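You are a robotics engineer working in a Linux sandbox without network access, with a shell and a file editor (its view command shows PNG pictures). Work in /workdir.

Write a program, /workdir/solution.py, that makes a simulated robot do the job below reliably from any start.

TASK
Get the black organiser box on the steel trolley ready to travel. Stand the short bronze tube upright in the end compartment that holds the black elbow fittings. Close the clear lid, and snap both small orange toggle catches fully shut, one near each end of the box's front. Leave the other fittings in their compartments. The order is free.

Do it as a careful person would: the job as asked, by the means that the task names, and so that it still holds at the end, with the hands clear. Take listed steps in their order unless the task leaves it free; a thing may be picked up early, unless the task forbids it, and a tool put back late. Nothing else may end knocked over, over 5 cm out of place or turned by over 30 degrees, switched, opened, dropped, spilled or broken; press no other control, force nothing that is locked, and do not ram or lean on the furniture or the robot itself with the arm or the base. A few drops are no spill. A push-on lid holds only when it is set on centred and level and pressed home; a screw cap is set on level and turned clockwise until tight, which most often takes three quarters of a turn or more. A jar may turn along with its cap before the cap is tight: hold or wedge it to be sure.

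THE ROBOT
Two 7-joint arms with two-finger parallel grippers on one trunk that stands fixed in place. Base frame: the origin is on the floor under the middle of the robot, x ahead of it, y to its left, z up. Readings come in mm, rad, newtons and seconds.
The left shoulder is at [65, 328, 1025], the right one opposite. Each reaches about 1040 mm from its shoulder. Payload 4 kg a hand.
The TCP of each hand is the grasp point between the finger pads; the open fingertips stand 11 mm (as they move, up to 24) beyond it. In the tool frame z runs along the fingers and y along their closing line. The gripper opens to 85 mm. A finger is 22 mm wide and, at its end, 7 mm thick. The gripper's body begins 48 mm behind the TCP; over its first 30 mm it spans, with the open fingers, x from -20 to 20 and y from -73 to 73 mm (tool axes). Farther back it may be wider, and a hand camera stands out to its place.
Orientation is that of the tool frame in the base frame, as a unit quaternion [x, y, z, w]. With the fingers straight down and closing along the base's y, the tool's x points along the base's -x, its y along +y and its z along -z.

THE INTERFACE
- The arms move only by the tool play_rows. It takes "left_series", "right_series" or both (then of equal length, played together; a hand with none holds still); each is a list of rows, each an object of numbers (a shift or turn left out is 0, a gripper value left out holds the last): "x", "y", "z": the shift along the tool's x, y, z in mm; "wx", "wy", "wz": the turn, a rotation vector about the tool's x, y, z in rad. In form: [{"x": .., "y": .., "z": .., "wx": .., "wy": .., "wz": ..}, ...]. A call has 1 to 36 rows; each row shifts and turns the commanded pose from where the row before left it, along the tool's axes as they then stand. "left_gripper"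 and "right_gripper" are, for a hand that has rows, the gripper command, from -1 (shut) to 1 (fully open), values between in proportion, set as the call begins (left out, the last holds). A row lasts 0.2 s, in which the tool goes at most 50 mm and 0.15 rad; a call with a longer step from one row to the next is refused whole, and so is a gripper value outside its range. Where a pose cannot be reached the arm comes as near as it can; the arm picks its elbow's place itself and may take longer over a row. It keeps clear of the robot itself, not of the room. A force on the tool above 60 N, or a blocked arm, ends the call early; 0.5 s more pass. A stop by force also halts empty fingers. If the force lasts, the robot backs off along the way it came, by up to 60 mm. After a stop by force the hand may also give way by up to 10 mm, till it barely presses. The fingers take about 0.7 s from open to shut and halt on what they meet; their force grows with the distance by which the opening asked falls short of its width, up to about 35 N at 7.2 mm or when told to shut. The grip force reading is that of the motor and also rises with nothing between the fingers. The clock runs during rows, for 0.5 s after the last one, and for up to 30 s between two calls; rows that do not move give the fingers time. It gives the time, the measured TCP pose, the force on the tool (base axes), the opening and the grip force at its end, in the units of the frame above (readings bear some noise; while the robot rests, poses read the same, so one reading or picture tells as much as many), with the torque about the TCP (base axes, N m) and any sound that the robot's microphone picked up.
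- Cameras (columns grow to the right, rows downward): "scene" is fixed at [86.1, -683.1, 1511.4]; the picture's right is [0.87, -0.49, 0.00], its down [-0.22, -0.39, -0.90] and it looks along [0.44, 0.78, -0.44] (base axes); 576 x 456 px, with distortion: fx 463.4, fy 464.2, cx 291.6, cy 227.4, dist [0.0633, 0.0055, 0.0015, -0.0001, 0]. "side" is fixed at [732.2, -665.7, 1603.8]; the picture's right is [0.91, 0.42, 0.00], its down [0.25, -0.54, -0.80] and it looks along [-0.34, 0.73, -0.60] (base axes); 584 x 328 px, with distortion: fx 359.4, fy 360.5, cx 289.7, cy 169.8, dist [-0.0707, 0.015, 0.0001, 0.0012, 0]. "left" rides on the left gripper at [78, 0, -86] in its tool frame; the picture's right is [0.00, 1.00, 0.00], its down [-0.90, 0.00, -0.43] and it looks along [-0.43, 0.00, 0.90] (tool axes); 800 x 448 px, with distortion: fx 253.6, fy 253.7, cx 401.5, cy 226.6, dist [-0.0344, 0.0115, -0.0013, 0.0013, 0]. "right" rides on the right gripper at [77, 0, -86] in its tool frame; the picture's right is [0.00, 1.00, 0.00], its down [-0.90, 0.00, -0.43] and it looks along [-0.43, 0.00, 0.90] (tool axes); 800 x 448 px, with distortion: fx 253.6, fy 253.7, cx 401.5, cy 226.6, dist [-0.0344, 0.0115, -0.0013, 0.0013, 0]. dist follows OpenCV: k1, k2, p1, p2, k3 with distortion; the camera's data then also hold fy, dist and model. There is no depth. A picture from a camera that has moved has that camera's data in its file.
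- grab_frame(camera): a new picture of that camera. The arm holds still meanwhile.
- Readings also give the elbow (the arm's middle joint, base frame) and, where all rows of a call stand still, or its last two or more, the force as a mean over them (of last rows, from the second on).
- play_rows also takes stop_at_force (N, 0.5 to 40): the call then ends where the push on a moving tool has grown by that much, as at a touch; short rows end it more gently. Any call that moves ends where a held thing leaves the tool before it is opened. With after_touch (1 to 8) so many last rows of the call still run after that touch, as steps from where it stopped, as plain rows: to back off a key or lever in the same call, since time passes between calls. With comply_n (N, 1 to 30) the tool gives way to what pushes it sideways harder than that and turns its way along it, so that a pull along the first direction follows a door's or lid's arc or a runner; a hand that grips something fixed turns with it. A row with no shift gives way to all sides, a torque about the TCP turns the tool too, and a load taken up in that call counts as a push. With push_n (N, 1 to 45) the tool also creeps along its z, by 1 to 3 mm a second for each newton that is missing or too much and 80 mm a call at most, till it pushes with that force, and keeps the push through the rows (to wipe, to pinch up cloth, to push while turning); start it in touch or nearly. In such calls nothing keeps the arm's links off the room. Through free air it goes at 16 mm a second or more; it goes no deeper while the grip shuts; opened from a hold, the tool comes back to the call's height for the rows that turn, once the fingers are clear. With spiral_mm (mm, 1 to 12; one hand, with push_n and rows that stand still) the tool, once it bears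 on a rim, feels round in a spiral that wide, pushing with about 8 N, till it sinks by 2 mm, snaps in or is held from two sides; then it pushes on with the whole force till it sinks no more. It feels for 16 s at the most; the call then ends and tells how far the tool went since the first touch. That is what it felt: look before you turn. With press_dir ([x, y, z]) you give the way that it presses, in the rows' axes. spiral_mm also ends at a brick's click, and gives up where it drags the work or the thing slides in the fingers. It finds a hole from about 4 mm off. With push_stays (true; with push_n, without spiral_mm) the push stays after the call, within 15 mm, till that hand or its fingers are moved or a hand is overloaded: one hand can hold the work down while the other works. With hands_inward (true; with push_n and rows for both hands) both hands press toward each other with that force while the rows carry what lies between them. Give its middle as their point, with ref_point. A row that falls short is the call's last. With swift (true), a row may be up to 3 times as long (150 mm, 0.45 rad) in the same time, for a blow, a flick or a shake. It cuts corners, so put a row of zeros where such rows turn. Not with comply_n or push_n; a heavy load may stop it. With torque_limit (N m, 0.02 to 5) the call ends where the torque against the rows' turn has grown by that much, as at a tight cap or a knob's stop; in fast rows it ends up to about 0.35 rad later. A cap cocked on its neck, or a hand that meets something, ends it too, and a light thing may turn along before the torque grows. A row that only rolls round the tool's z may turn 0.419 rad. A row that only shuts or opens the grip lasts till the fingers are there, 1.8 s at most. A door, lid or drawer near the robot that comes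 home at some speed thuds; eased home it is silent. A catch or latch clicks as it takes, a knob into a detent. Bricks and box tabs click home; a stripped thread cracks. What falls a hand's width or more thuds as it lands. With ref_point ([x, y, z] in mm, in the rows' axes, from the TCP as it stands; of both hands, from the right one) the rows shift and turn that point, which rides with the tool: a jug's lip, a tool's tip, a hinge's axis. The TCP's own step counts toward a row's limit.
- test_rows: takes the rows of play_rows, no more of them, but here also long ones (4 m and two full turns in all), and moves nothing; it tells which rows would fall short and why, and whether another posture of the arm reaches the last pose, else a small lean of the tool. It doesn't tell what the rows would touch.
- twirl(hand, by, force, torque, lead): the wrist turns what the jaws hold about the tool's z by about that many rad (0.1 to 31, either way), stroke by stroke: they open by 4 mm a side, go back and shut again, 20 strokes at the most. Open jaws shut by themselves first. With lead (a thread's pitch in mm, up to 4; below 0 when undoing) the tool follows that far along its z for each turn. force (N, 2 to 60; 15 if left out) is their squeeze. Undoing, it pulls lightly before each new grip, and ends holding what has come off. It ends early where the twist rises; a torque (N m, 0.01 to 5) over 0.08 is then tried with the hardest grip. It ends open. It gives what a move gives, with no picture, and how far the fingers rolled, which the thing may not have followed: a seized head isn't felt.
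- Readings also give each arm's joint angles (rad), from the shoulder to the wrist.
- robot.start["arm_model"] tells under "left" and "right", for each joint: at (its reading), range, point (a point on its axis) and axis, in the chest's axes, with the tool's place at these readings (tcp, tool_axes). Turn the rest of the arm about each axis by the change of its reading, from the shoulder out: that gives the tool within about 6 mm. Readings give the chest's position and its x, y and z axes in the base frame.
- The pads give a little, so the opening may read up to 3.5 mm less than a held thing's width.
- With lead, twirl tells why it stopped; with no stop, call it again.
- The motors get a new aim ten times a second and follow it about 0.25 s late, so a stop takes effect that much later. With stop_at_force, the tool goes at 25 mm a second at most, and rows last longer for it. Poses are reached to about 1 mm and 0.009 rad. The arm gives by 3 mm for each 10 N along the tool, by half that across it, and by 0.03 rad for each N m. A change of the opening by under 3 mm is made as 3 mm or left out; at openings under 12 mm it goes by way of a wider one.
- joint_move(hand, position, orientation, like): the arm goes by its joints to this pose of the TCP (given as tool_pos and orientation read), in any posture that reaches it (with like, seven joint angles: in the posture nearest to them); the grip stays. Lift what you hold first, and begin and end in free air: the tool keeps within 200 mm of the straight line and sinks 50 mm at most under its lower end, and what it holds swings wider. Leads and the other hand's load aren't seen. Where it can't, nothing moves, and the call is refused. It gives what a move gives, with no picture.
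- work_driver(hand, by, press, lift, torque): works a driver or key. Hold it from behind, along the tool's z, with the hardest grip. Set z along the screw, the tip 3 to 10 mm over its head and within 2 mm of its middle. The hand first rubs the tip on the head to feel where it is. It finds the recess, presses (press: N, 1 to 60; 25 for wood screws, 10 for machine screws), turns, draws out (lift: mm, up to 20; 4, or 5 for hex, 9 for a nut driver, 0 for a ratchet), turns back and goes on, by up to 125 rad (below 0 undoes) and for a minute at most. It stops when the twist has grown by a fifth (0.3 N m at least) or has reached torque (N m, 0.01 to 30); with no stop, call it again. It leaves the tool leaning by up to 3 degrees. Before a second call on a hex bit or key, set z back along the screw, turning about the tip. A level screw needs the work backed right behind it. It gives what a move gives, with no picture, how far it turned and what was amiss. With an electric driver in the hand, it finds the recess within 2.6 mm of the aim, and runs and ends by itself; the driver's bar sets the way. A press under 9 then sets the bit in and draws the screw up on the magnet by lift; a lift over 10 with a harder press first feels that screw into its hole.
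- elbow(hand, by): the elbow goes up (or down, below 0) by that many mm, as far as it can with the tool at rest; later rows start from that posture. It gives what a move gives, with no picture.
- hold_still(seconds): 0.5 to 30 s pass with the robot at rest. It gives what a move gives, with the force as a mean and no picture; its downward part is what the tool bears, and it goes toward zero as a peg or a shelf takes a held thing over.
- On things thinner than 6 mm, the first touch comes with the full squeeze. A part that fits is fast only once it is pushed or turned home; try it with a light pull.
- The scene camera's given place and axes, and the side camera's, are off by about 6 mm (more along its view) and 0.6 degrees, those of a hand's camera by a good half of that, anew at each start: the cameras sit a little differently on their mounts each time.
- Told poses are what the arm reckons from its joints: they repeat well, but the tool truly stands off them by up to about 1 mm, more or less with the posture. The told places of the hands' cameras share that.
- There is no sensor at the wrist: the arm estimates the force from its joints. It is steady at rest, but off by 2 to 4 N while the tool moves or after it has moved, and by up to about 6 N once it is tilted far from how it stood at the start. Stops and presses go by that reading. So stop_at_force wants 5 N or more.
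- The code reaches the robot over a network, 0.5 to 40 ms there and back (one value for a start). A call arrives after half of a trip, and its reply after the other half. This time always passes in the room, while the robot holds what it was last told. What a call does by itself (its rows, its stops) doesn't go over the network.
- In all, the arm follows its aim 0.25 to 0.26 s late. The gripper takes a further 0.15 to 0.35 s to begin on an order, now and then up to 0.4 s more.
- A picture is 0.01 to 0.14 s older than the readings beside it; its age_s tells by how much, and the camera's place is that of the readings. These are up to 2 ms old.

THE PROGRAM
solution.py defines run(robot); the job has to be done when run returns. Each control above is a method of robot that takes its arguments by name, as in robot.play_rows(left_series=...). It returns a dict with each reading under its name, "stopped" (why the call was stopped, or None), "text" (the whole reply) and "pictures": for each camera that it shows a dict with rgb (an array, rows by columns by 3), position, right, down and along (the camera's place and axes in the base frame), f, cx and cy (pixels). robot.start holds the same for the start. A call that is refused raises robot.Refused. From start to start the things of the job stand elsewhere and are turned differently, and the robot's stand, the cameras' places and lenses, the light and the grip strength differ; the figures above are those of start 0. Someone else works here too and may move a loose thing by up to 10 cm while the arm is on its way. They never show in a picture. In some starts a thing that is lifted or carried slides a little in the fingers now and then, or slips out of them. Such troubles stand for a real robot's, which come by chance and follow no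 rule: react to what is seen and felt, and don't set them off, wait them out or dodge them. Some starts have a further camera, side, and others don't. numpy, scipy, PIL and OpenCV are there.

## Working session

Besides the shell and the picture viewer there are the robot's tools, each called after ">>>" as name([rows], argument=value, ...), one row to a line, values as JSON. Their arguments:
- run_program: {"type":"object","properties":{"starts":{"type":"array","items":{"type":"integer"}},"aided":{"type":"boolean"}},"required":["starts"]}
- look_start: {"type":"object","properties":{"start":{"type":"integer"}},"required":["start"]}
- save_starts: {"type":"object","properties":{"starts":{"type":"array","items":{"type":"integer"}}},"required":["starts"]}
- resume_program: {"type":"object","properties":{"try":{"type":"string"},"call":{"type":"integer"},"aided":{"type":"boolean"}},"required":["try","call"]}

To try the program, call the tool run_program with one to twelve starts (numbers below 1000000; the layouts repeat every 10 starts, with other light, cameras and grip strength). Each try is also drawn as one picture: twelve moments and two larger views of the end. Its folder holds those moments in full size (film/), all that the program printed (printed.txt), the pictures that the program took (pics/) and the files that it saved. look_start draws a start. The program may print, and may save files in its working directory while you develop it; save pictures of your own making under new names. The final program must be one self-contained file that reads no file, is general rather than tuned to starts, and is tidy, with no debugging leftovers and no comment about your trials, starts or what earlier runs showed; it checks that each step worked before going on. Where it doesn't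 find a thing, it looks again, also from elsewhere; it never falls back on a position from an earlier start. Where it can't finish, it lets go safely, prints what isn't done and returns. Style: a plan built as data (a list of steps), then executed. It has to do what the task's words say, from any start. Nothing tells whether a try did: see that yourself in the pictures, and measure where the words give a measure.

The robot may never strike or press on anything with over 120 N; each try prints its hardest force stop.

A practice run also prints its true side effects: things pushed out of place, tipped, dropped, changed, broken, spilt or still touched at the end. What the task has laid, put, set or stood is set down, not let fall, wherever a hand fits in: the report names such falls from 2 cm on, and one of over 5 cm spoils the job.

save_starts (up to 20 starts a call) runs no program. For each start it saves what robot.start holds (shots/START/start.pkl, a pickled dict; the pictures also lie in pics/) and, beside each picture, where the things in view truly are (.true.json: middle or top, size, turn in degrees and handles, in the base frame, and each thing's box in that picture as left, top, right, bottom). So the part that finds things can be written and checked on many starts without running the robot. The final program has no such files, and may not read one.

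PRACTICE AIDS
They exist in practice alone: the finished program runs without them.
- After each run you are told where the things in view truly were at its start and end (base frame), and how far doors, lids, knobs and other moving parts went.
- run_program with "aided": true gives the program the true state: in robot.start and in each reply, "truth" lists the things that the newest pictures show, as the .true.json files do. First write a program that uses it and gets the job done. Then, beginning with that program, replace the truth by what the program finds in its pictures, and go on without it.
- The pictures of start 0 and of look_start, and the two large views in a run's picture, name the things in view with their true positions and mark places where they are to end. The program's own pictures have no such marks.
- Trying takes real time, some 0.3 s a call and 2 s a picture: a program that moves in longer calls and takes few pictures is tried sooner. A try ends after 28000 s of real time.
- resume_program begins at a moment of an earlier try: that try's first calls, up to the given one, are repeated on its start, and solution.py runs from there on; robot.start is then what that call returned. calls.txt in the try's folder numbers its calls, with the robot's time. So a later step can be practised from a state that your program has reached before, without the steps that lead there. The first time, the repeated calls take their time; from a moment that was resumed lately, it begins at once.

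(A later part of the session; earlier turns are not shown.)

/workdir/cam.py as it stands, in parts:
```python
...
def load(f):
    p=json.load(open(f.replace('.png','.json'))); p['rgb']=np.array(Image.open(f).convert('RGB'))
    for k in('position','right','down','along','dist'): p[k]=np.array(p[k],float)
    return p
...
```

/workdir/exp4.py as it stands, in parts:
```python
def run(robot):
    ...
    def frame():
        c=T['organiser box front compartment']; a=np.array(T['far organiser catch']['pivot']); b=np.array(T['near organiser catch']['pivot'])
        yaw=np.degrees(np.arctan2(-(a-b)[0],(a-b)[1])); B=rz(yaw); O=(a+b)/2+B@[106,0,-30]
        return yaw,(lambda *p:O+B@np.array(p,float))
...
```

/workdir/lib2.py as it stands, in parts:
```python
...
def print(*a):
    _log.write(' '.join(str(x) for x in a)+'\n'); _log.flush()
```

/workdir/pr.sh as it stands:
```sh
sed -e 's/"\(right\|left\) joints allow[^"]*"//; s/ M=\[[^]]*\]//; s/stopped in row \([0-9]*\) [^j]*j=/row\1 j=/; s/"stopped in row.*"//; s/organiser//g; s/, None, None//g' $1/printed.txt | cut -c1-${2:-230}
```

```bash
cd /workdir; c(){ sed -e 's/"\(right\|left\) joints allow[^"]*"//g; s/ M=\[[^]]*\]//; s/ j=\[[^]]*\]//; s/organiser//g; s/, None, None//g; s/stop=None//; s/\[\]//' | cut -c1-210; }; for s in 7 9; do echo == $s; grep -v truth runs/007_start$s/log.txt | sed -n '8,22p' | c; done; for s in 1 2 4 5 7 9; do echo == $s; grep -E "MOVED|heard|reach|left the|slip" runs/007_start$s/log.txt | sed 's/aim.*\]\( \[\)/\1/' | c;  grep -oE "open=2[0-9.]+" runs/007_start$s/log.txt | head -4 | tr '\n' ' '; grep truth runs/007_start$s/log.txt | grep -oE "box ', [-0-9.]+" | tr '\n' ' '; done
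```

```text
== 7
t=38.1 right aim=[ 505.   195.4 1052.5] pos=[506.8, 195.9, 1052.5] F=[0.0, -0.4, 2.0] open=48.4 ff=0.0  
t=40.1 right aim=[505.  195.4 959.5] pos=[506.9, 195.6, 959.4] F=[0.7, -0.2, 2.0] open=48.4 ff=0.2  
t=41.5 right aim=None pos=[507.2, 195.3, 959.5] F=[0.7, -0.2, 2.0] open=0.0 ff=26.2  
t=43.0 right aim=None pos=[507.2, 195.3, 959.5] F=[0.7, -0.3, 2.0] open=48.0 ff=0.1  
t=43.7 right aim=[505.  195.4 956. ] pos=[507.3, 195.0, 955.9] F=[-0.2, -0.2, 2.1] open=48.0 ff=0.0  
t=45.4 right aim=None pos=[507.2, 195.0, 956.2] F=[-0.2, -0.1, 2.1] open=0.0 ff=27.1  
t=46.8 right aim=None pos=[507.2, 194.9, 956.2] F=[-0.2, -0.2, 2.1] open=48.4 ff=0.1  
t=47.9 right aim=[505.  195.4 952.5] pos=[507.1, 195.1, 953.1] F=[0.4, -0.5, 1.9] open=48.4 ff=0.0  
t=49.5 right aim=None pos=[507.2, 195.3, 953.1] F=[0.2, -0.6, 1.8] open=0.0 ff=26.4  
t=51.0 right aim=[ 505.   195.4 1017.5] pos=[507.6, 195.0, 1018.1] F=[0.9, 1.8, 1.9] open=0.0 ff=25.9  
{'name': 'bronze bush', 'centre': [517.0, 130.0, 931.0], 'size': [30.0, 26.0, 22.0], 'yaw': -158.0, 'tilt': 0, 'foot_top_z': [920.0, 942.0]}
t=55.8 right aim=[ 676.3 -230.2 1011.5] pos=[676.8, -230.8, 1012.6] F=[-0.5, 1.3, 0.8] open=0.0 ff=26.0  
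{'name': 'bronze bush', 'centre': [517.0, 130.0, 931.0], 'size': [30.0, 26.0, 22.0], 'yaw': -158.0, 'tilt': 0, 'foot_top_z': [920.0, 942.0]}
t=57.4 right aim=[ 676.3 -230.2  966.5] pos=[676.3, -230.8, 967.1] F=[0.1, -1.0, 2.2] open=0.0 ff=26.9  
t=59.9 right aim=[ 676.3 -230.2  952.5] pos=[677.0, -231.0, 952.8] F=[0.0, -0.2, 3.1] open=0.0 ff=25.9  
== 9
t=37.7 right aim=[ 647.5  109.5 1052.5] pos=[648.3, 109.1, 1052.4] F=[-0.2, -1.0, -0.7] open=48.4 ff=0.1  
t=39.7 right aim=[647.5 109.5 959.5] pos=[648.7, 109.7, 960.4] F=[0.7, -0.5, 0.0] open=48.4 ff=0.0  
t=41.7 right aim=None pos=[648.6, 109.7, 960.1] F=[0.4, -0.5, 0.8] open=20.8 ff=33.0  
t=43.0 right aim=None pos=[648.7, 109.7, 960.1] F=[0.2, -0.6, 0.3] open=48.4 ff=0.1  
t=43.8 right aim=[647.5 109.5 956. ] pos=[647.6, 109.8, 956.1] F=[0.6, -2.5, 1.0] open=48.4 ff=0.0  
t=45.6 right aim=None pos=[648.0, 109.9, 956.3] F=[1.4, -1.9, 0.5] open=22.0 ff=32.4  
t=46.9 right aim=None pos=[648.0, 109.9, 956.3] F=[1.0, -2.1, 0.3] open=48.0 ff=0.0  
t=48.0 right aim=[647.5 109.5 952.5] pos=[648.1, 110.0, 953.2] F=[0.0, -1.6, -0.5] open=48.0 ff=0.0  
t=49.9 right aim=None pos=[648.1, 110.0, 953.4] F=[-0.2, -1.5, -0.5] open=23.2 ff=32.2  
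t=51.5 right aim=[ 647.5  109.5 1017.5] pos=[647.7, 109.6, 1018.4] F=[1.2, -0.6, -0.3] open=23.2 ff=32.9  
{'name': 'bronze bush', 'centre': [655.0, 115.0, 996.0], 'size': [30.0, 26.0, 22.0], 'yaw': 108.0, 'tilt': 0, 'foot_top_z': [985.0, 1007.0]}
t=55.6 right aim=[ 633.9 -256.9 1011.5] pos=[633.9, -256.8, 1012.4] F=[-0.5, -2.0, -1.7] open=23.2 ff=32.3  
{'name': 'bronze bush', 'centre': [643.0, -258.0, 989.0], 'size': [30.0, 26.0, 22.0], 'yaw': 57.0, 'tilt': 0, 'foot_top_z': [978.0, 1000.0]}
t=57.2 right aim=[ 633.9 -256.9  966.5] pos=[633.8, -257.0, 967.0] F=[0.6, -0.9, -1.1] open=23.2 ff=32.7  
t=59.9 right aim=[ 633.9 -256.9  952.5] pos=[634.4, -257.1, 957.9] F=[1.1, -0.8, 1.1] open=23.2 ff=32.7 stop=stopped in row 10 (right hand): the force on the tool changed by as much as was asked; the commanded 
== 1
t=74.8 right  ["right hand out of reach, approached as far as the arm can: row 16 (row 16: the arm would meet the robot's body; short by 8.0 mm and 0.017 rad)", ]
t=84.6 right  [, 'heard: thud']
open=20.5 open=22.0 open=23.0 open=23.0 box ', 75.9 box ', 42.7 box ', 8.2 box ', 8.2 == 2
t=85.6 right  [, 'heard: thud']
open=22.3 open=23.9 open=25.6 open=25.6 box ', 75.7 box ', 42.7 box ', 4.4 box ', -0.0 == 4
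t=87.4 right  [, 'heard: thud']
open=20.5 open=22.0 open=22.9 open=22.9 box ', 75.8 box ', 42.5 box ', 4.8 box ', 4.8 == 5
t=87.8 right  [, 'heard: thud']
open=22.4 open=23.7 open=24.8 open=24.8 box ', 75.4 box ', 42.3 box ', 4.6 box ', -0.0 == 7
t=85.9 right  [, 'heard: thud']
box ', 75.9 box ', 43.0 box ', 4.7 box ', -0.0 == 9
t=86.8 right  [, 'heard: thud']
open=20.8 open=22.0 open=23.2 open=23.2 box ', 75.6 box ', 42.4 box ', 4.2 box ', -0.0 
```

```bash
cd /workdir; c(){ sed -e 's/"\(right\|left\) joints allow[^"]*"//g; s/ M=\[[^]]*\]//; s/organiser//g; s/, None, None//g; s/stop=None//; s/\[\]//; s/(.bronze bush[^)]*), //' | cut -c1-190; }; for s in 1 2 4; do echo == $s; tail -n 6 runs/007_start$s/log.txt | head -5| c; done; cat > dv.py <<'E'
import pickle,sys,numpy as np
from PIL import Image,ImageDraw
def get(run,name): return pickle.load(open(f'runs/{run}/{name}_right.pkl','rb'))
def sheet(ims,out='pics/a.png',cols=2,scale=1,gamma=.75):
    ims=[Image.fromarray((255*(np.asarray(i)/255.)**gamma).astype('uint8')) for i in ims]
    ims=[i.resize((int(i.width*scale),int(i.height*scale)),Image.LANCZOS) for i in ims]
    w=max(i.width for i in ims);h=max(i.height for i in ims)
    M=Image.new('RGB',(w*cols,h*((len(ims)+cols-1)//cols)))
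    for k,i in enumerate(ims): M.paste(i,(k%cols*w,k//cols*h))
    M.save(out)
E
python3 -c "
from dv import *
sheet([get(f'007_start{s}',n)[0]['rgb'] for s,n in [(1,'l2'),(4,'l2'),(1,'l1'),(9,'h0'),(7,'v0'),(5,'v0'),(1,'v0'),(4,'h0'),(7,'g0')]],cols=3,scale=.66)"
```

```text
== 1
t=74.8 right aim=[ 463.9   20.9 1003.5] pos=[466.4, 20.9, 1017.8] F=[-0.9, 0.5, -2.5] open=34.6 ff=1.5  j=[1.91, 0.63, 1.13, 1.89, 0.49, 0.52, -3.06] ["right hand out of reach, approached as
   truth [(' box ', 8.2), ('near ', 45.1), ('far  ', 45.1), (' box', [566.0, 10.0, 942.0], -6.0, 0)]
t=80.4 right aim=[442.   23.3 993.5] pos=[466.4, 20.7, 1017.8] F=[-0.1, -0.4, -2.4] open=34.6 ff=0.6  j=[1.91, 0.63, 1.13, 1.88, 0.49, 0.53, -3.06] 
   truth [(' box ', 8.2), ('near ', 45.1), ('far  ', 45.1), (' box', [566.0, 10.0, 942.0], -6.0, 0)]
t=84.6 right aim=[ 423.8   25.2 1090. ] pos=[451.0, 22.7, 1115.4] F=[2.1, -0.7, 1.4] open=33.8 ff=0.0  j=[1.4, 0.34, 0.62, 1.39, 0.22, 1.18, -1.0] [, 'heard: thud']
== 2
t=81.6 right aim=[ 487.3  -70.  1003.5] pos=[487.6, -70.1, 1002.6] F=[0.1, 2.7, 1.7] open=33.7 ff=0.2  j=[1.94, 0.62, 1.4, 2.22, 0.7, 0.07, -3.09] 
   truth [(' box ', 4.4), ('near ', 45.1), ('far  ', 45.1), (' box', [590.0, -70.0, 942.0], 0.0, 0)]
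t=85.6 right aim=[465.3 -70.  993.5] pos=[469.8, -70.2, 994.6] F=[2.1, 3.1, 3.3] open=33.7 ff=0.1  j=[2.0, 0.65, 1.43, 2.26, 0.56, 0.05, -2.98] [, 'heard: thud']
   truth [(' box ', -0.0), ('near ', 45.1), ('far  ', 45.1), (' box', [590.0, -70.0, 942.0], 0.0, 0)]
t=89.7 right aim=[ 447.  -70. 1090.] pos=[450.7, -69.5, 1091.1] F=[-0.3, 1.7, 1.0] open=33.7 ff=0.1  j=[1.66, 0.15, 0.96, 1.75, 0.28, 0.93, -0.85] 
== 4
t=79.2 right aim=[ 479.8  -28.8 1003.5] pos=[480.4, -28.8, 1005.5] F=[-2.9, 0.9, 0.7] open=34.4 ff=0.4  j=[1.94, 0.63, 1.27, 2.09, 0.6, 0.26, -3.08] 
   truth [(' box ', 4.8), ('near ', 45.1), ('far  ', 45.1), (' box', [582.0, -34.0, 942.0], -3.0, 0)]
t=83.2 right aim=[457.9 -27.9 993.5] pos=[480.5, -28.6, 1005.3] F=[-2.8, 1.3, 0.3] open=34.4 ff=0.1  j=[1.93, 0.63, 1.27, 2.09, 0.6, 0.26, -3.08] 
   truth [(' box ', 4.8), ('near ', 45.1), ('far  ', 45.1), (' box', [582.0, -34.0, 942.0], -3.0, 0)]
t=87.4 right aim=[ 439.5  -27.1 1090. ] pos=[461.9, -27.8, 1101.5] F=[-2.3, 0.8, -2.2] open=34.4 ff=0.0  j=[1.48, 0.25, 0.77, 1.59, 0.23, 1.02, -0.89] [, 'heard: thud']
```

View /workdir/pics/a.png

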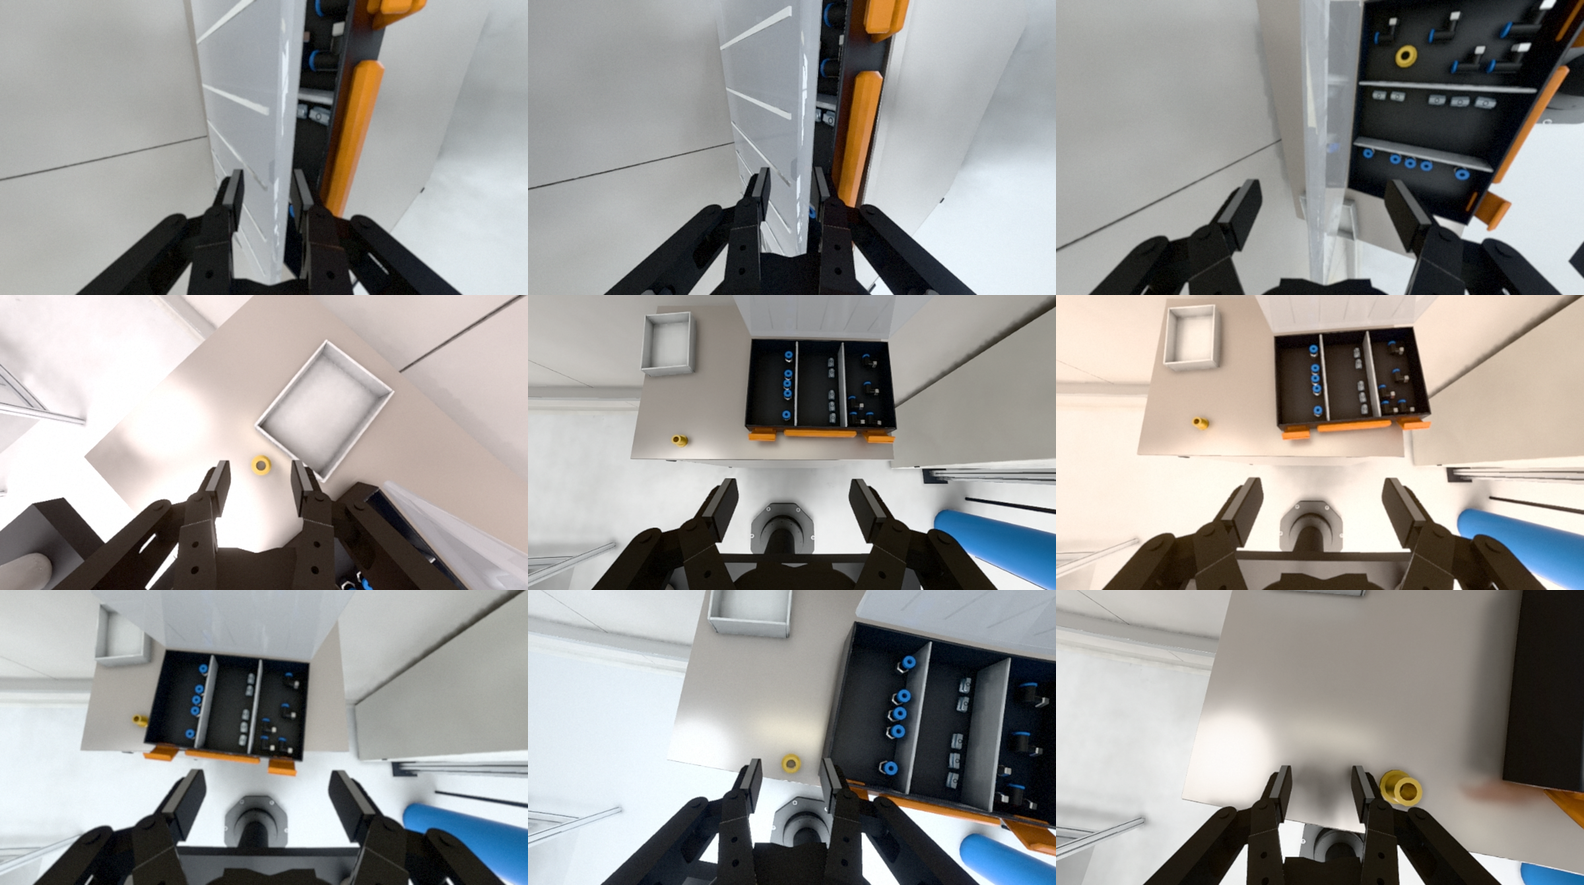

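```bash
cd /workdir; cat > fitdev.py <<'E'
import numpy as np,cv2,pickle,itertools,sys
from scipy.spatial.transform import Rotation as Rot
from scipy.spatial import ConvexHull
from scipy.optimize import least_squares
from scipy.ndimage import map_coordinates
from dv import get,sheet
np.set_printoptions(precision=1,suppress=True,linewidth=200)
def rz(a):
    c,s=np.cos(np.radians(a)),np.sin(np.radians(a)); return np.array([[c,-s,0],[s,c,0],[0,0,1]])
def ry(a):
    c,s=np.cos(np.radians(a)),np.sin(np.radians(a)); return np.array([[c,0,s],[0,1,0],[-s,0,c]])
def cuboid(x,y,z): return np.array(list(itertools.product(x,y,z)),float)
class View:
    def __init__(s,p):
        s.p=p; rgb=p['rgb'].astype('f4')
        top=rgb[:250].reshape(-1,3); g=top.mean(1); w=np.median(top[(g>np.percentile(g,45))&(top.max(1)<252)],axis=0)
        s.w=w; rgb=rgb*(200/w); s.rgb=rgb
        b=cv2.GaussianBlur(rgb,(0,0),0.7); s.gray=b.mean(2); s.warm=b[...,0]-b[...,2]
        s.orange=(s.warm>0.55*b[...,0])&(s.warm>30)&(b[...,1]-b[...,2]<0.66*s.warm)
        s.A=np.array([p['right'],p['down'],p['along']]); s.pos=np.array(p['position'])
    def project(s,X,m):
        p=s.p; c=((X-s.pos)@s.A.T-m[:3])@Rot.from_rotvec(np.radians(m[3:])).as_matrix()
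        x,y=c[:,0]/c[:,2],c[:,1]/c[:,2]; k1,k2,p1,p2,k3=p['dist']; r=x*x+y*y; g=1+r*(k1+r*(k2+r*k3))
        return np.c_[p['f']*(x*g+2*p1*x*y+p2*(r+2*x*x))+p['cx'],p['fy']*(y*g+p1*(r+2*y*y)+2*p2*x*y)+p['cy']]
D0=dict(bx0=-109,bx1=109,by=165,bz=45,hx0=-123,hx1=-111,hy=76,hz0=18,hz1=34,pn0=-12,pn1=-8,ps0=-9,ps1=30,pw=26,kn0=-12,kn1=7,ks0=29,ks1=33,kw=27)
def parts(b,D):
    out=[('dark',cuboid((D['bx0'],D['bx1']),(-D['by'],D['by']),(0,D['bz']))),('orange',cuboid((D['hx0'],D['hx1']),(-D['hy'],D['hy']),(D['hz0'],D['hz1'])))]
    for sy,a in((-1,b[4]),(1,b[5])):
        for c in(cuboid((D['pn0'],D['pn1']),(-D['pw'],D['pw']),(D['ps0'],D['ps1'])),cuboid((D['kn0'],D['kn1']),(-D['kw'],D['kw']),(D['ks0'],D['ks1']))):
            out.append(('orange',c@ry(-a).T+[-106,125*sy,30]))
    return [(k,c@rz(b[3]).T+b[:3]) for k,c in out]
def measure(v,P,m,reach):
    Wt=[];ch=[];n=8*len(P)
    for k,(kind,c) in enumerate(P):
        flat=(c-v.pos)@v.A.T; hull=ConvexHull(flat[:,:2]/flat[:,2:]).vertices
        for i,j in zip(hull,np.roll(hull,-1)):
            L=np.linalg.norm(c[i]-c[j]); N=int(L/(12 if kind=='dark' else 6))
            for t in (np.arange(N)+1)/(N+1):
                Wt.append((8*k+i,8*k+j,t)); ch.append(kind=='dark')
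    Wt=np.array(Wt); dark=np.array(ch); V=np.vstack([c for _,c in P]); i,j,t=Wt[:,0].astype(int),Wt[:,1].astype(int),Wt[:,2:]
    X=V[i]*(1-t)+V[j]*t; uv=v.project(X,m); d=v.project(X+0.01*(V[j]-V[i]),m)-uv
    nrm=np.c_[d[:,1],-d[:,0]]/np.linalg.norm(d,axis=1)[:,None]
    S=np.arange(-reach-2,reach+2.1,0.5); G=uv[:,None]+S[None,:,None]*nrm[:,None]
    smp=lambda im:map_coordinates(im.astype('f4'),[G[...,1],G[...,0]],order=1,mode='nearest')
    gray,warm,org=smp(v.gray),smp(v.warm),smp(v.orange)>0.5
    prof=np.where(dark[:,None],-gray,warm); drop=(prof[:,3:-5]-prof[:,5:-3])
    gate=np.where(dark[:,None],(gray[:,:-8]<70)&(gray[:,8:]>85)&(warm[:,8:]<40),org[:,:-8]&~org[:,8:])
    sc=np.where(gate,drop*(1-0.5*np.abs(S[4:-4])/reach),0); k=np.clip(sc.argmax(1),1,sc.shape[1]-2); a=np.arange(len(k))
    l,c,r=drop[a,k-1],drop[a,k],drop[a,k+1]; off=S[4:-4][k]+0.25*np.clip((r-l)/np.maximum(2*c-l-r,1e-3),-2,2)
    ok=(sc.max(1)>10)&(uv[:,1]<255)&(uv[:,1]>3)&(uv[:,0]>3)&(uv[:,0]<796)
    return i[ok],j[ok],t[ok],(uv+off[:,None]*nrm)[ok],nrm[ok]
def resid(v,P,m,ms):
    i,j,t,uv,n=ms; V=np.vstack([c for _,c in P]); return ((v.project(V[i]*(1-t)+V[j]*t,m)-uv)*n).sum(1)
def truthbox(tr):
    T={t['name']:t for t in tr}; a=np.array(T['far organiser catch']['pivot']); b=np.array(T['near organiser catch']['pivot'])
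    yaw=np.degrees(np.arctan2(-(a-b)[0],(a-b)[1])); return np.r_[(a+b)/2+rz(yaw)@[106,0,-30],yaw,45,45]
SIG=np.array([3,3,4,.35,.35,.35])
def soft(r,c): return r/np.sqrt(1+(r/c)**2)**0.5 if 0 else np.sign(r)*c*np.sqrt(np.log1p((r/c)**2))
def fit(views,b,D,m=None):
    x=np.r_[b,np.zeros(6)]
    for reach in(12,8,4,3):
        ms=[measure(v,parts(x[:6],D),x[6:],reach) for v in views]
        def f(x):
            P=parts(x[:6],D); return np.r_[soft(np.concatenate([resid(v,P,x[6:],q) for v,q in zip(views,ms)]),reach/4),x[6:]/SIG*2]
        x=least_squares(f,x,max_nfev=10).x
    return x,ms
if __name__=='__main__':
    runs=[f'007_start{s}' for s in(1,2,4,5,7,9)]
    data=[([View(get(r,f'v{k}')[0]) for k in range(6)],truthbox(get(r,'v0')[1])) for r in runs]
    D=dict(D0); keys=list(D); X=[np.r_[b,np.zeros(6)] for v,b in data]
    X=[fit(v,b,D)[0] for v,b in data]
    for it,reach in enumerate((6,4,3,3)):
        MS=[[measure(v,parts(x[:6],D),x[6:],reach) for v in vs] for (vs,b),x in zip(data,X)]
        def f(z):
            DD=dict(zip(keys,z[:len(keys)])); out=[(z[:len(keys)]-np.array(list(D0.values())))*0.3]
            for k,(vs,b) in enumerate(data):
                x=z[len(keys)+12*k:][:12]; P=parts(x[:6],DD)
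                out+=[soft(resid(v,P,x[6:],q),1.0) for v,q in zip(vs,MS[k])]+[x[6:]/SIG*2,(x[:6]-b)*[8,8,20,10,20,20]]
            return np.concatenate(out)
        R=least_squares(f,np.r_[list(D.values()),np.concatenate(X)],max_nfev=6); z=R.x
        D=dict(zip(keys,z[:len(keys)])); X=list(z[len(keys):].reshape(-1,12)); print(np.std(R.fun),{k:round(float(v),1) for k,v in D.items()})
    pickle.dump((D,X),open('dims.pkl','wb'))
    for (vs,b),x in zip(data,X):
        y,ms=fit(vs[:4],b+[5,-4,4,1,0,0],D); print(y[:6]-b,y[6:],x[6:],[len(q[0]) for q in ms],vs[0].w)
    ims=[]
    for k,vi in((0,1),(2,3),(3,4),(5,2)):
        v=data[k][0][vi]; im=cv2.resize(np.clip(v.rgb,0,255).astype('u1'),None,fx=2,fy=2,interpolation=cv2.INTER_CUBIC); q=MS[k][vi]; r=resid(v,parts(X[k][:6],D),X[k][6:],q)
        for p,e in zip(q[3],r): cv2.circle(im,tuple(int(round(2*u+.5)) for u in p),2,(0,255,0) if abs(e)<1 else (255,0,255),-1)
        ims.append(im[:620,350:1250])
    sheet(ims,scale=.85)
E
time python3 fitdev.py
```

```text
0.5287108987996271 {'bx0': -109.9, 'bx1': 108.9, 'by': 164.4, 'bz': 44.2, 'hx0': -123.4, 'hx1': -113.0, 'hy': 76.3, 'hz0': 22.4, 'hz1': 38.7, 'pn0': -13.6, 'pn1': -11.4, 'ps0': -13.9, 'ps1': 35.2, 'pw': 27.0, 'kn0': -13.7, 'kn1': 0.2, 'ks0': 31.2, 'ks1': 35.1, 'kw': 27.9}
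0.4702664948899223 {'bx0': -109.8, 'bx1': 108.9, 'by': 164.4, 'bz': 44.2, 'hx0': -123.2, 'hx1': -113.2, 'hy': 76.3, 'hz0': 21.0, 'hz1': 39.7, 'pn0': -13.6, 'pn1': -10.8, 'ps0': -13.5, 'ps1': 35.2, 'pw': 26.9, 'kn0': -13.9, 'kn1': -0.0, 'ks0': 31.5, 'ks1': 34.9, 'kw': 27.9}
0.44847788989934123 {'bx0': -109.8, 'bx1': 108.9, 'by': 164.4, 'bz': 44.2, 'hx0': -123.1, 'hx1': -113.3, 'hy': 76.3, 'hz0': 20.9, 'hz1': 39.8, 'pn0': -13.6, 'pn1': -10.8, 'ps0': -13.4, 'ps1': 35.2, 'pw': 26.9, 'kn0': -13.9, 'kn1': 0.1, 'ks0': 31.6, 'ks1': 35.0, 'kw': 27.9}
0.44961524754822496 {'bx0': -109.8, 'bx1': 108.9, 'by': 164.4, 'bz': 44.1, 'hx0': -123.1, 'hx1': -113.3, 'hy': 76.3, 'hz0': 20.9, 'hz1': 39.8, 'pn0': -13.6, 'pn1': -10.8, 'ps0': -13.4, 'ps1': 35.2, 'pw': 26.9, 'kn0': -13.9, 'kn1': 0.4, 'ks0': 31.9, 'ks1': 34.9, 'kw': 27.9}
[ 0.4  0.5 -0.6 -0.2 -1.5 -0.5] [-1.7  0.3  6.7  0.   0.  -0.2] [-1.6  1.2  6.4  0.1  0.1 -0.3] [121, 131, 134, 61] [165. 169. 171.]
[-1.4 -0.2  0.2 -0.1 -1.5 -1.2] [ 1.4  1.1 -4.7 -0.3 -0.1  0.1] [ 2.1  0.3 -4.4 -0.3 -0.2 -0. ] [218, 133, 135, 64] [193. 186. 173.]
[ 0.7  0.  -1.7 -0.2 -2.4 -0.9] [ 0.8 -0.1 -6.  -0.1  0.3  0.2] [ 0.1  1.3 -7.5  0.   0.5  0. ] [196, 134, 137, 63] [175. 181. 184.]
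[ 0.1  0.2  1.4 -0.4 -0.4  0.6] [-1.3 -1.9  2.1  0.2 -0.  -0. ] [-1.1 -1.9  3.6  0.2 -0.  -0.2] [206, 131, 134, 63] [212. 190. 174.]
[ 0.2 -1.2  1.4 -0.2  0.4  0.9] [-0.2 -4.  -7.   0.5  0.  -0.1] [-0.4 -3.8 -5.3  0.5  0.  -0.2] [208, 131, 131, 63] [157. 153. 148.]
[ 0.1  0.5 -1.2  0.1 -0.3 -0.6] [ 2.9  2.8 -2.  -0.2  0.2  0.3] [ 4.   3.5 -2.9 -0.  -0.   0.5] [214, 137, 135, 65] [199. 187. 184.]
real	0m15.523s
user	0m18.150s
sys	0m0.621s
```

View /workdir/pics/a.png

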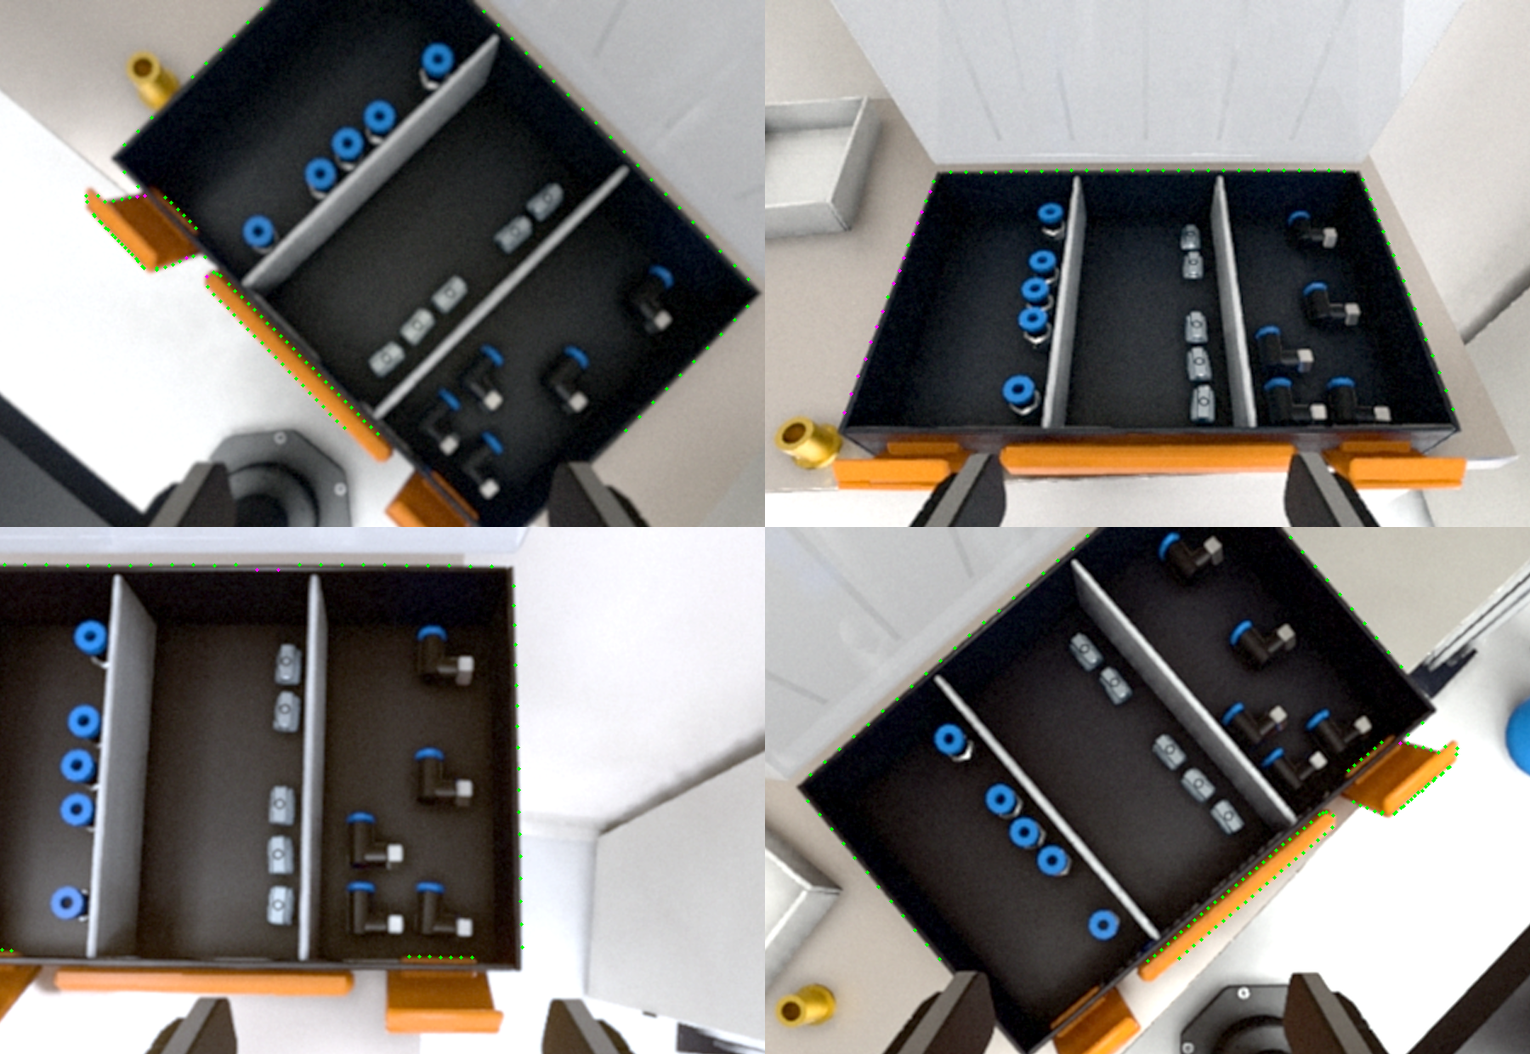

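```bash
cd /workdir; ls; wc -l *.py; cat lib.py lib2.py
```

```text
cam.py
dims.pkl
dv.py
exp1.py
exp2.py
exp3.py
exp4.py
fitdev.py
kin.py
lib.py
lib2.py
mont.py
pics
pr.sh
runs
shots
solution.py
start0
truth.py
   30 cam.py
   10 dv.py
   16 exp1.py
   37 exp2.py
   22 exp3.py
   59 exp4.py
   90 fitdev.py
   23 kin.py
   49 lib.py
   19 lib2.py
   15 mont.py
  127 solution.py
   15 truth.py
  512 total
import numpy as np, cv2, pickle
from scipy.spatial.transform import Rotation as Rot
from PIL import Image
DOWN=np.diag([-1.,1.,-1.])
def rx(a): return Rot.from_euler('x',a,degrees=True).as_matrix()
def ry(a): return Rot.from_euler('y',a,degrees=True).as_matrix()
def rz(a): return Rot.from_euler('z',a,degrees=True).as_matrix()
class R:
    def __init__(s,robot): s.r=robot; s.last=robot.start; s.n=0; s.truth=robot.start.get('truth')
    def pose(s,h): return np.array(s.last[h+'_tool_pos']),Rot.from_quat(s.last[h+'_orientation']).as_matrix()
    def rows(s,h,way,step=30,turn=0.12):
        p,M=s.pose(h); out=[]
        for q,N in way:
            q=np.array(q,float)
            if N is None: N=M
            w=Rot.from_matrix(M.T@N).as_rotvec()
            n=max(1,int(np.ceil(max(np.linalg.norm(q-p)/step,np.linalg.norm(w)/turn))))
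            d=(q-p)/n
            for i in range(n):
                l=M.T@d
                out.append(dict(x=l[0],y=l[1],z=l[2],wx=w[0]/n,wy=w[1]/n,wz=w[2]/n))
                M=M@Rot.from_rotvec(w/n).as_matrix()
            p=q
        return [{k:float(v) for k,v in r.items()} for r in out]
    def go(s,h,way,grip=None,step=30,turn=0.12,pad=0,**kw):
        rows=s.rows(h,way,step,turn)+[dict(x=0.0)]*pad
        while rows:
            a={h+'_series':rows[:36]}; rows=rows[36:]
            if grip is not None: a[h+'_gripper']=grip
            s.last=s.r.play_rows(**a,**kw)
            s.log(h,way[-1][0] if way else None)
            if s.last['stopped']: break
        return s.last
    def log(s,h,t=None):
        L=s.last
        extra=[l for l in L['text'].split('\n') if not l.startswith(('left_','right_','chest','time_s'))]
        print(f"t={L['time_s']} {h} aim={None if t is None else np.round(t,1)} pos={L[h+'_tool_pos']} F={L[h+'_force']} M={L[h+'_moment']} open={L[h+'_opening']} ff={L[h+'_finger_force']} stop={L['stopped']} j={np.round(L[h+'_joint angles'],2).tolist()}",extra)
    def pic(s,c,name=None):
        r=s.r.grab_frame(camera=c); p=r['pictures'][c]
        s.n+=1
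        pickle.dump((dict(p),r.get('truth')),open(f'{name or s.n}_{c}.pkl','wb'))
        return p
FL=np.diag([1.,-1,-1])
def tool(yaw,tilt): return rz(yaw)@ry(-tilt)@FL
def tipl(w): return 11+np.sqrt(57.5**2-(37-(85.4-w)/2)**2)-44
def g(w): return float(np.clip(w/42.5-1,-1,1))
def show(r,c='side'):
    x=r.r.grab_frame(camera=c)
    print('   truth',[(t['name'][:14],t.get('now',t.get('centre')),t.get('yaw'),t.get('tilt')) for t in x['truth'] if 'organiser' in t['name'] and 'compart' not in t['name'] or 'bush' in t['name']])
class R2(R):
    def __init__(s,robot):
        R.__init__(s,robot); s.cmd={h:R.pose(s,h) for h in('left','right')}
    def pose(s,h): return s.cmd[h]
    def sync(s,h): s.cmd[h]=R.pose(s,h)
    def go(s,h,way,**kw):
        R.go(s,h,way,**kw)
        if s.last['stopped'] or 'out of reach' in s.last['text']: s.sync(h)
        elif way: s.cmd[h]=(np.array(way[-1][0],float),way[-1][1])
    def both(s,aims,n,pad=0,**kw):
        a={}
        for h,p in aims.items():
            q,M=s.cmd[h]; l=M.T@(p-q)/n
            a[h+'_series']=[dict(x=float(l[0]),y=float(l[1]),z=float(l[2]))]*n+[dict(x=0.)]*pad; s.cmd[h]=(p,M)
        s.last=s.r.play_rows(**a,**kw)
        for h in aims: s.log(h,aims[h])
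_log=open('log.txt','a')
def print(*a):
    _log.write(' '.join(str(x) for x in a)+'\n'); _log.flush()
```

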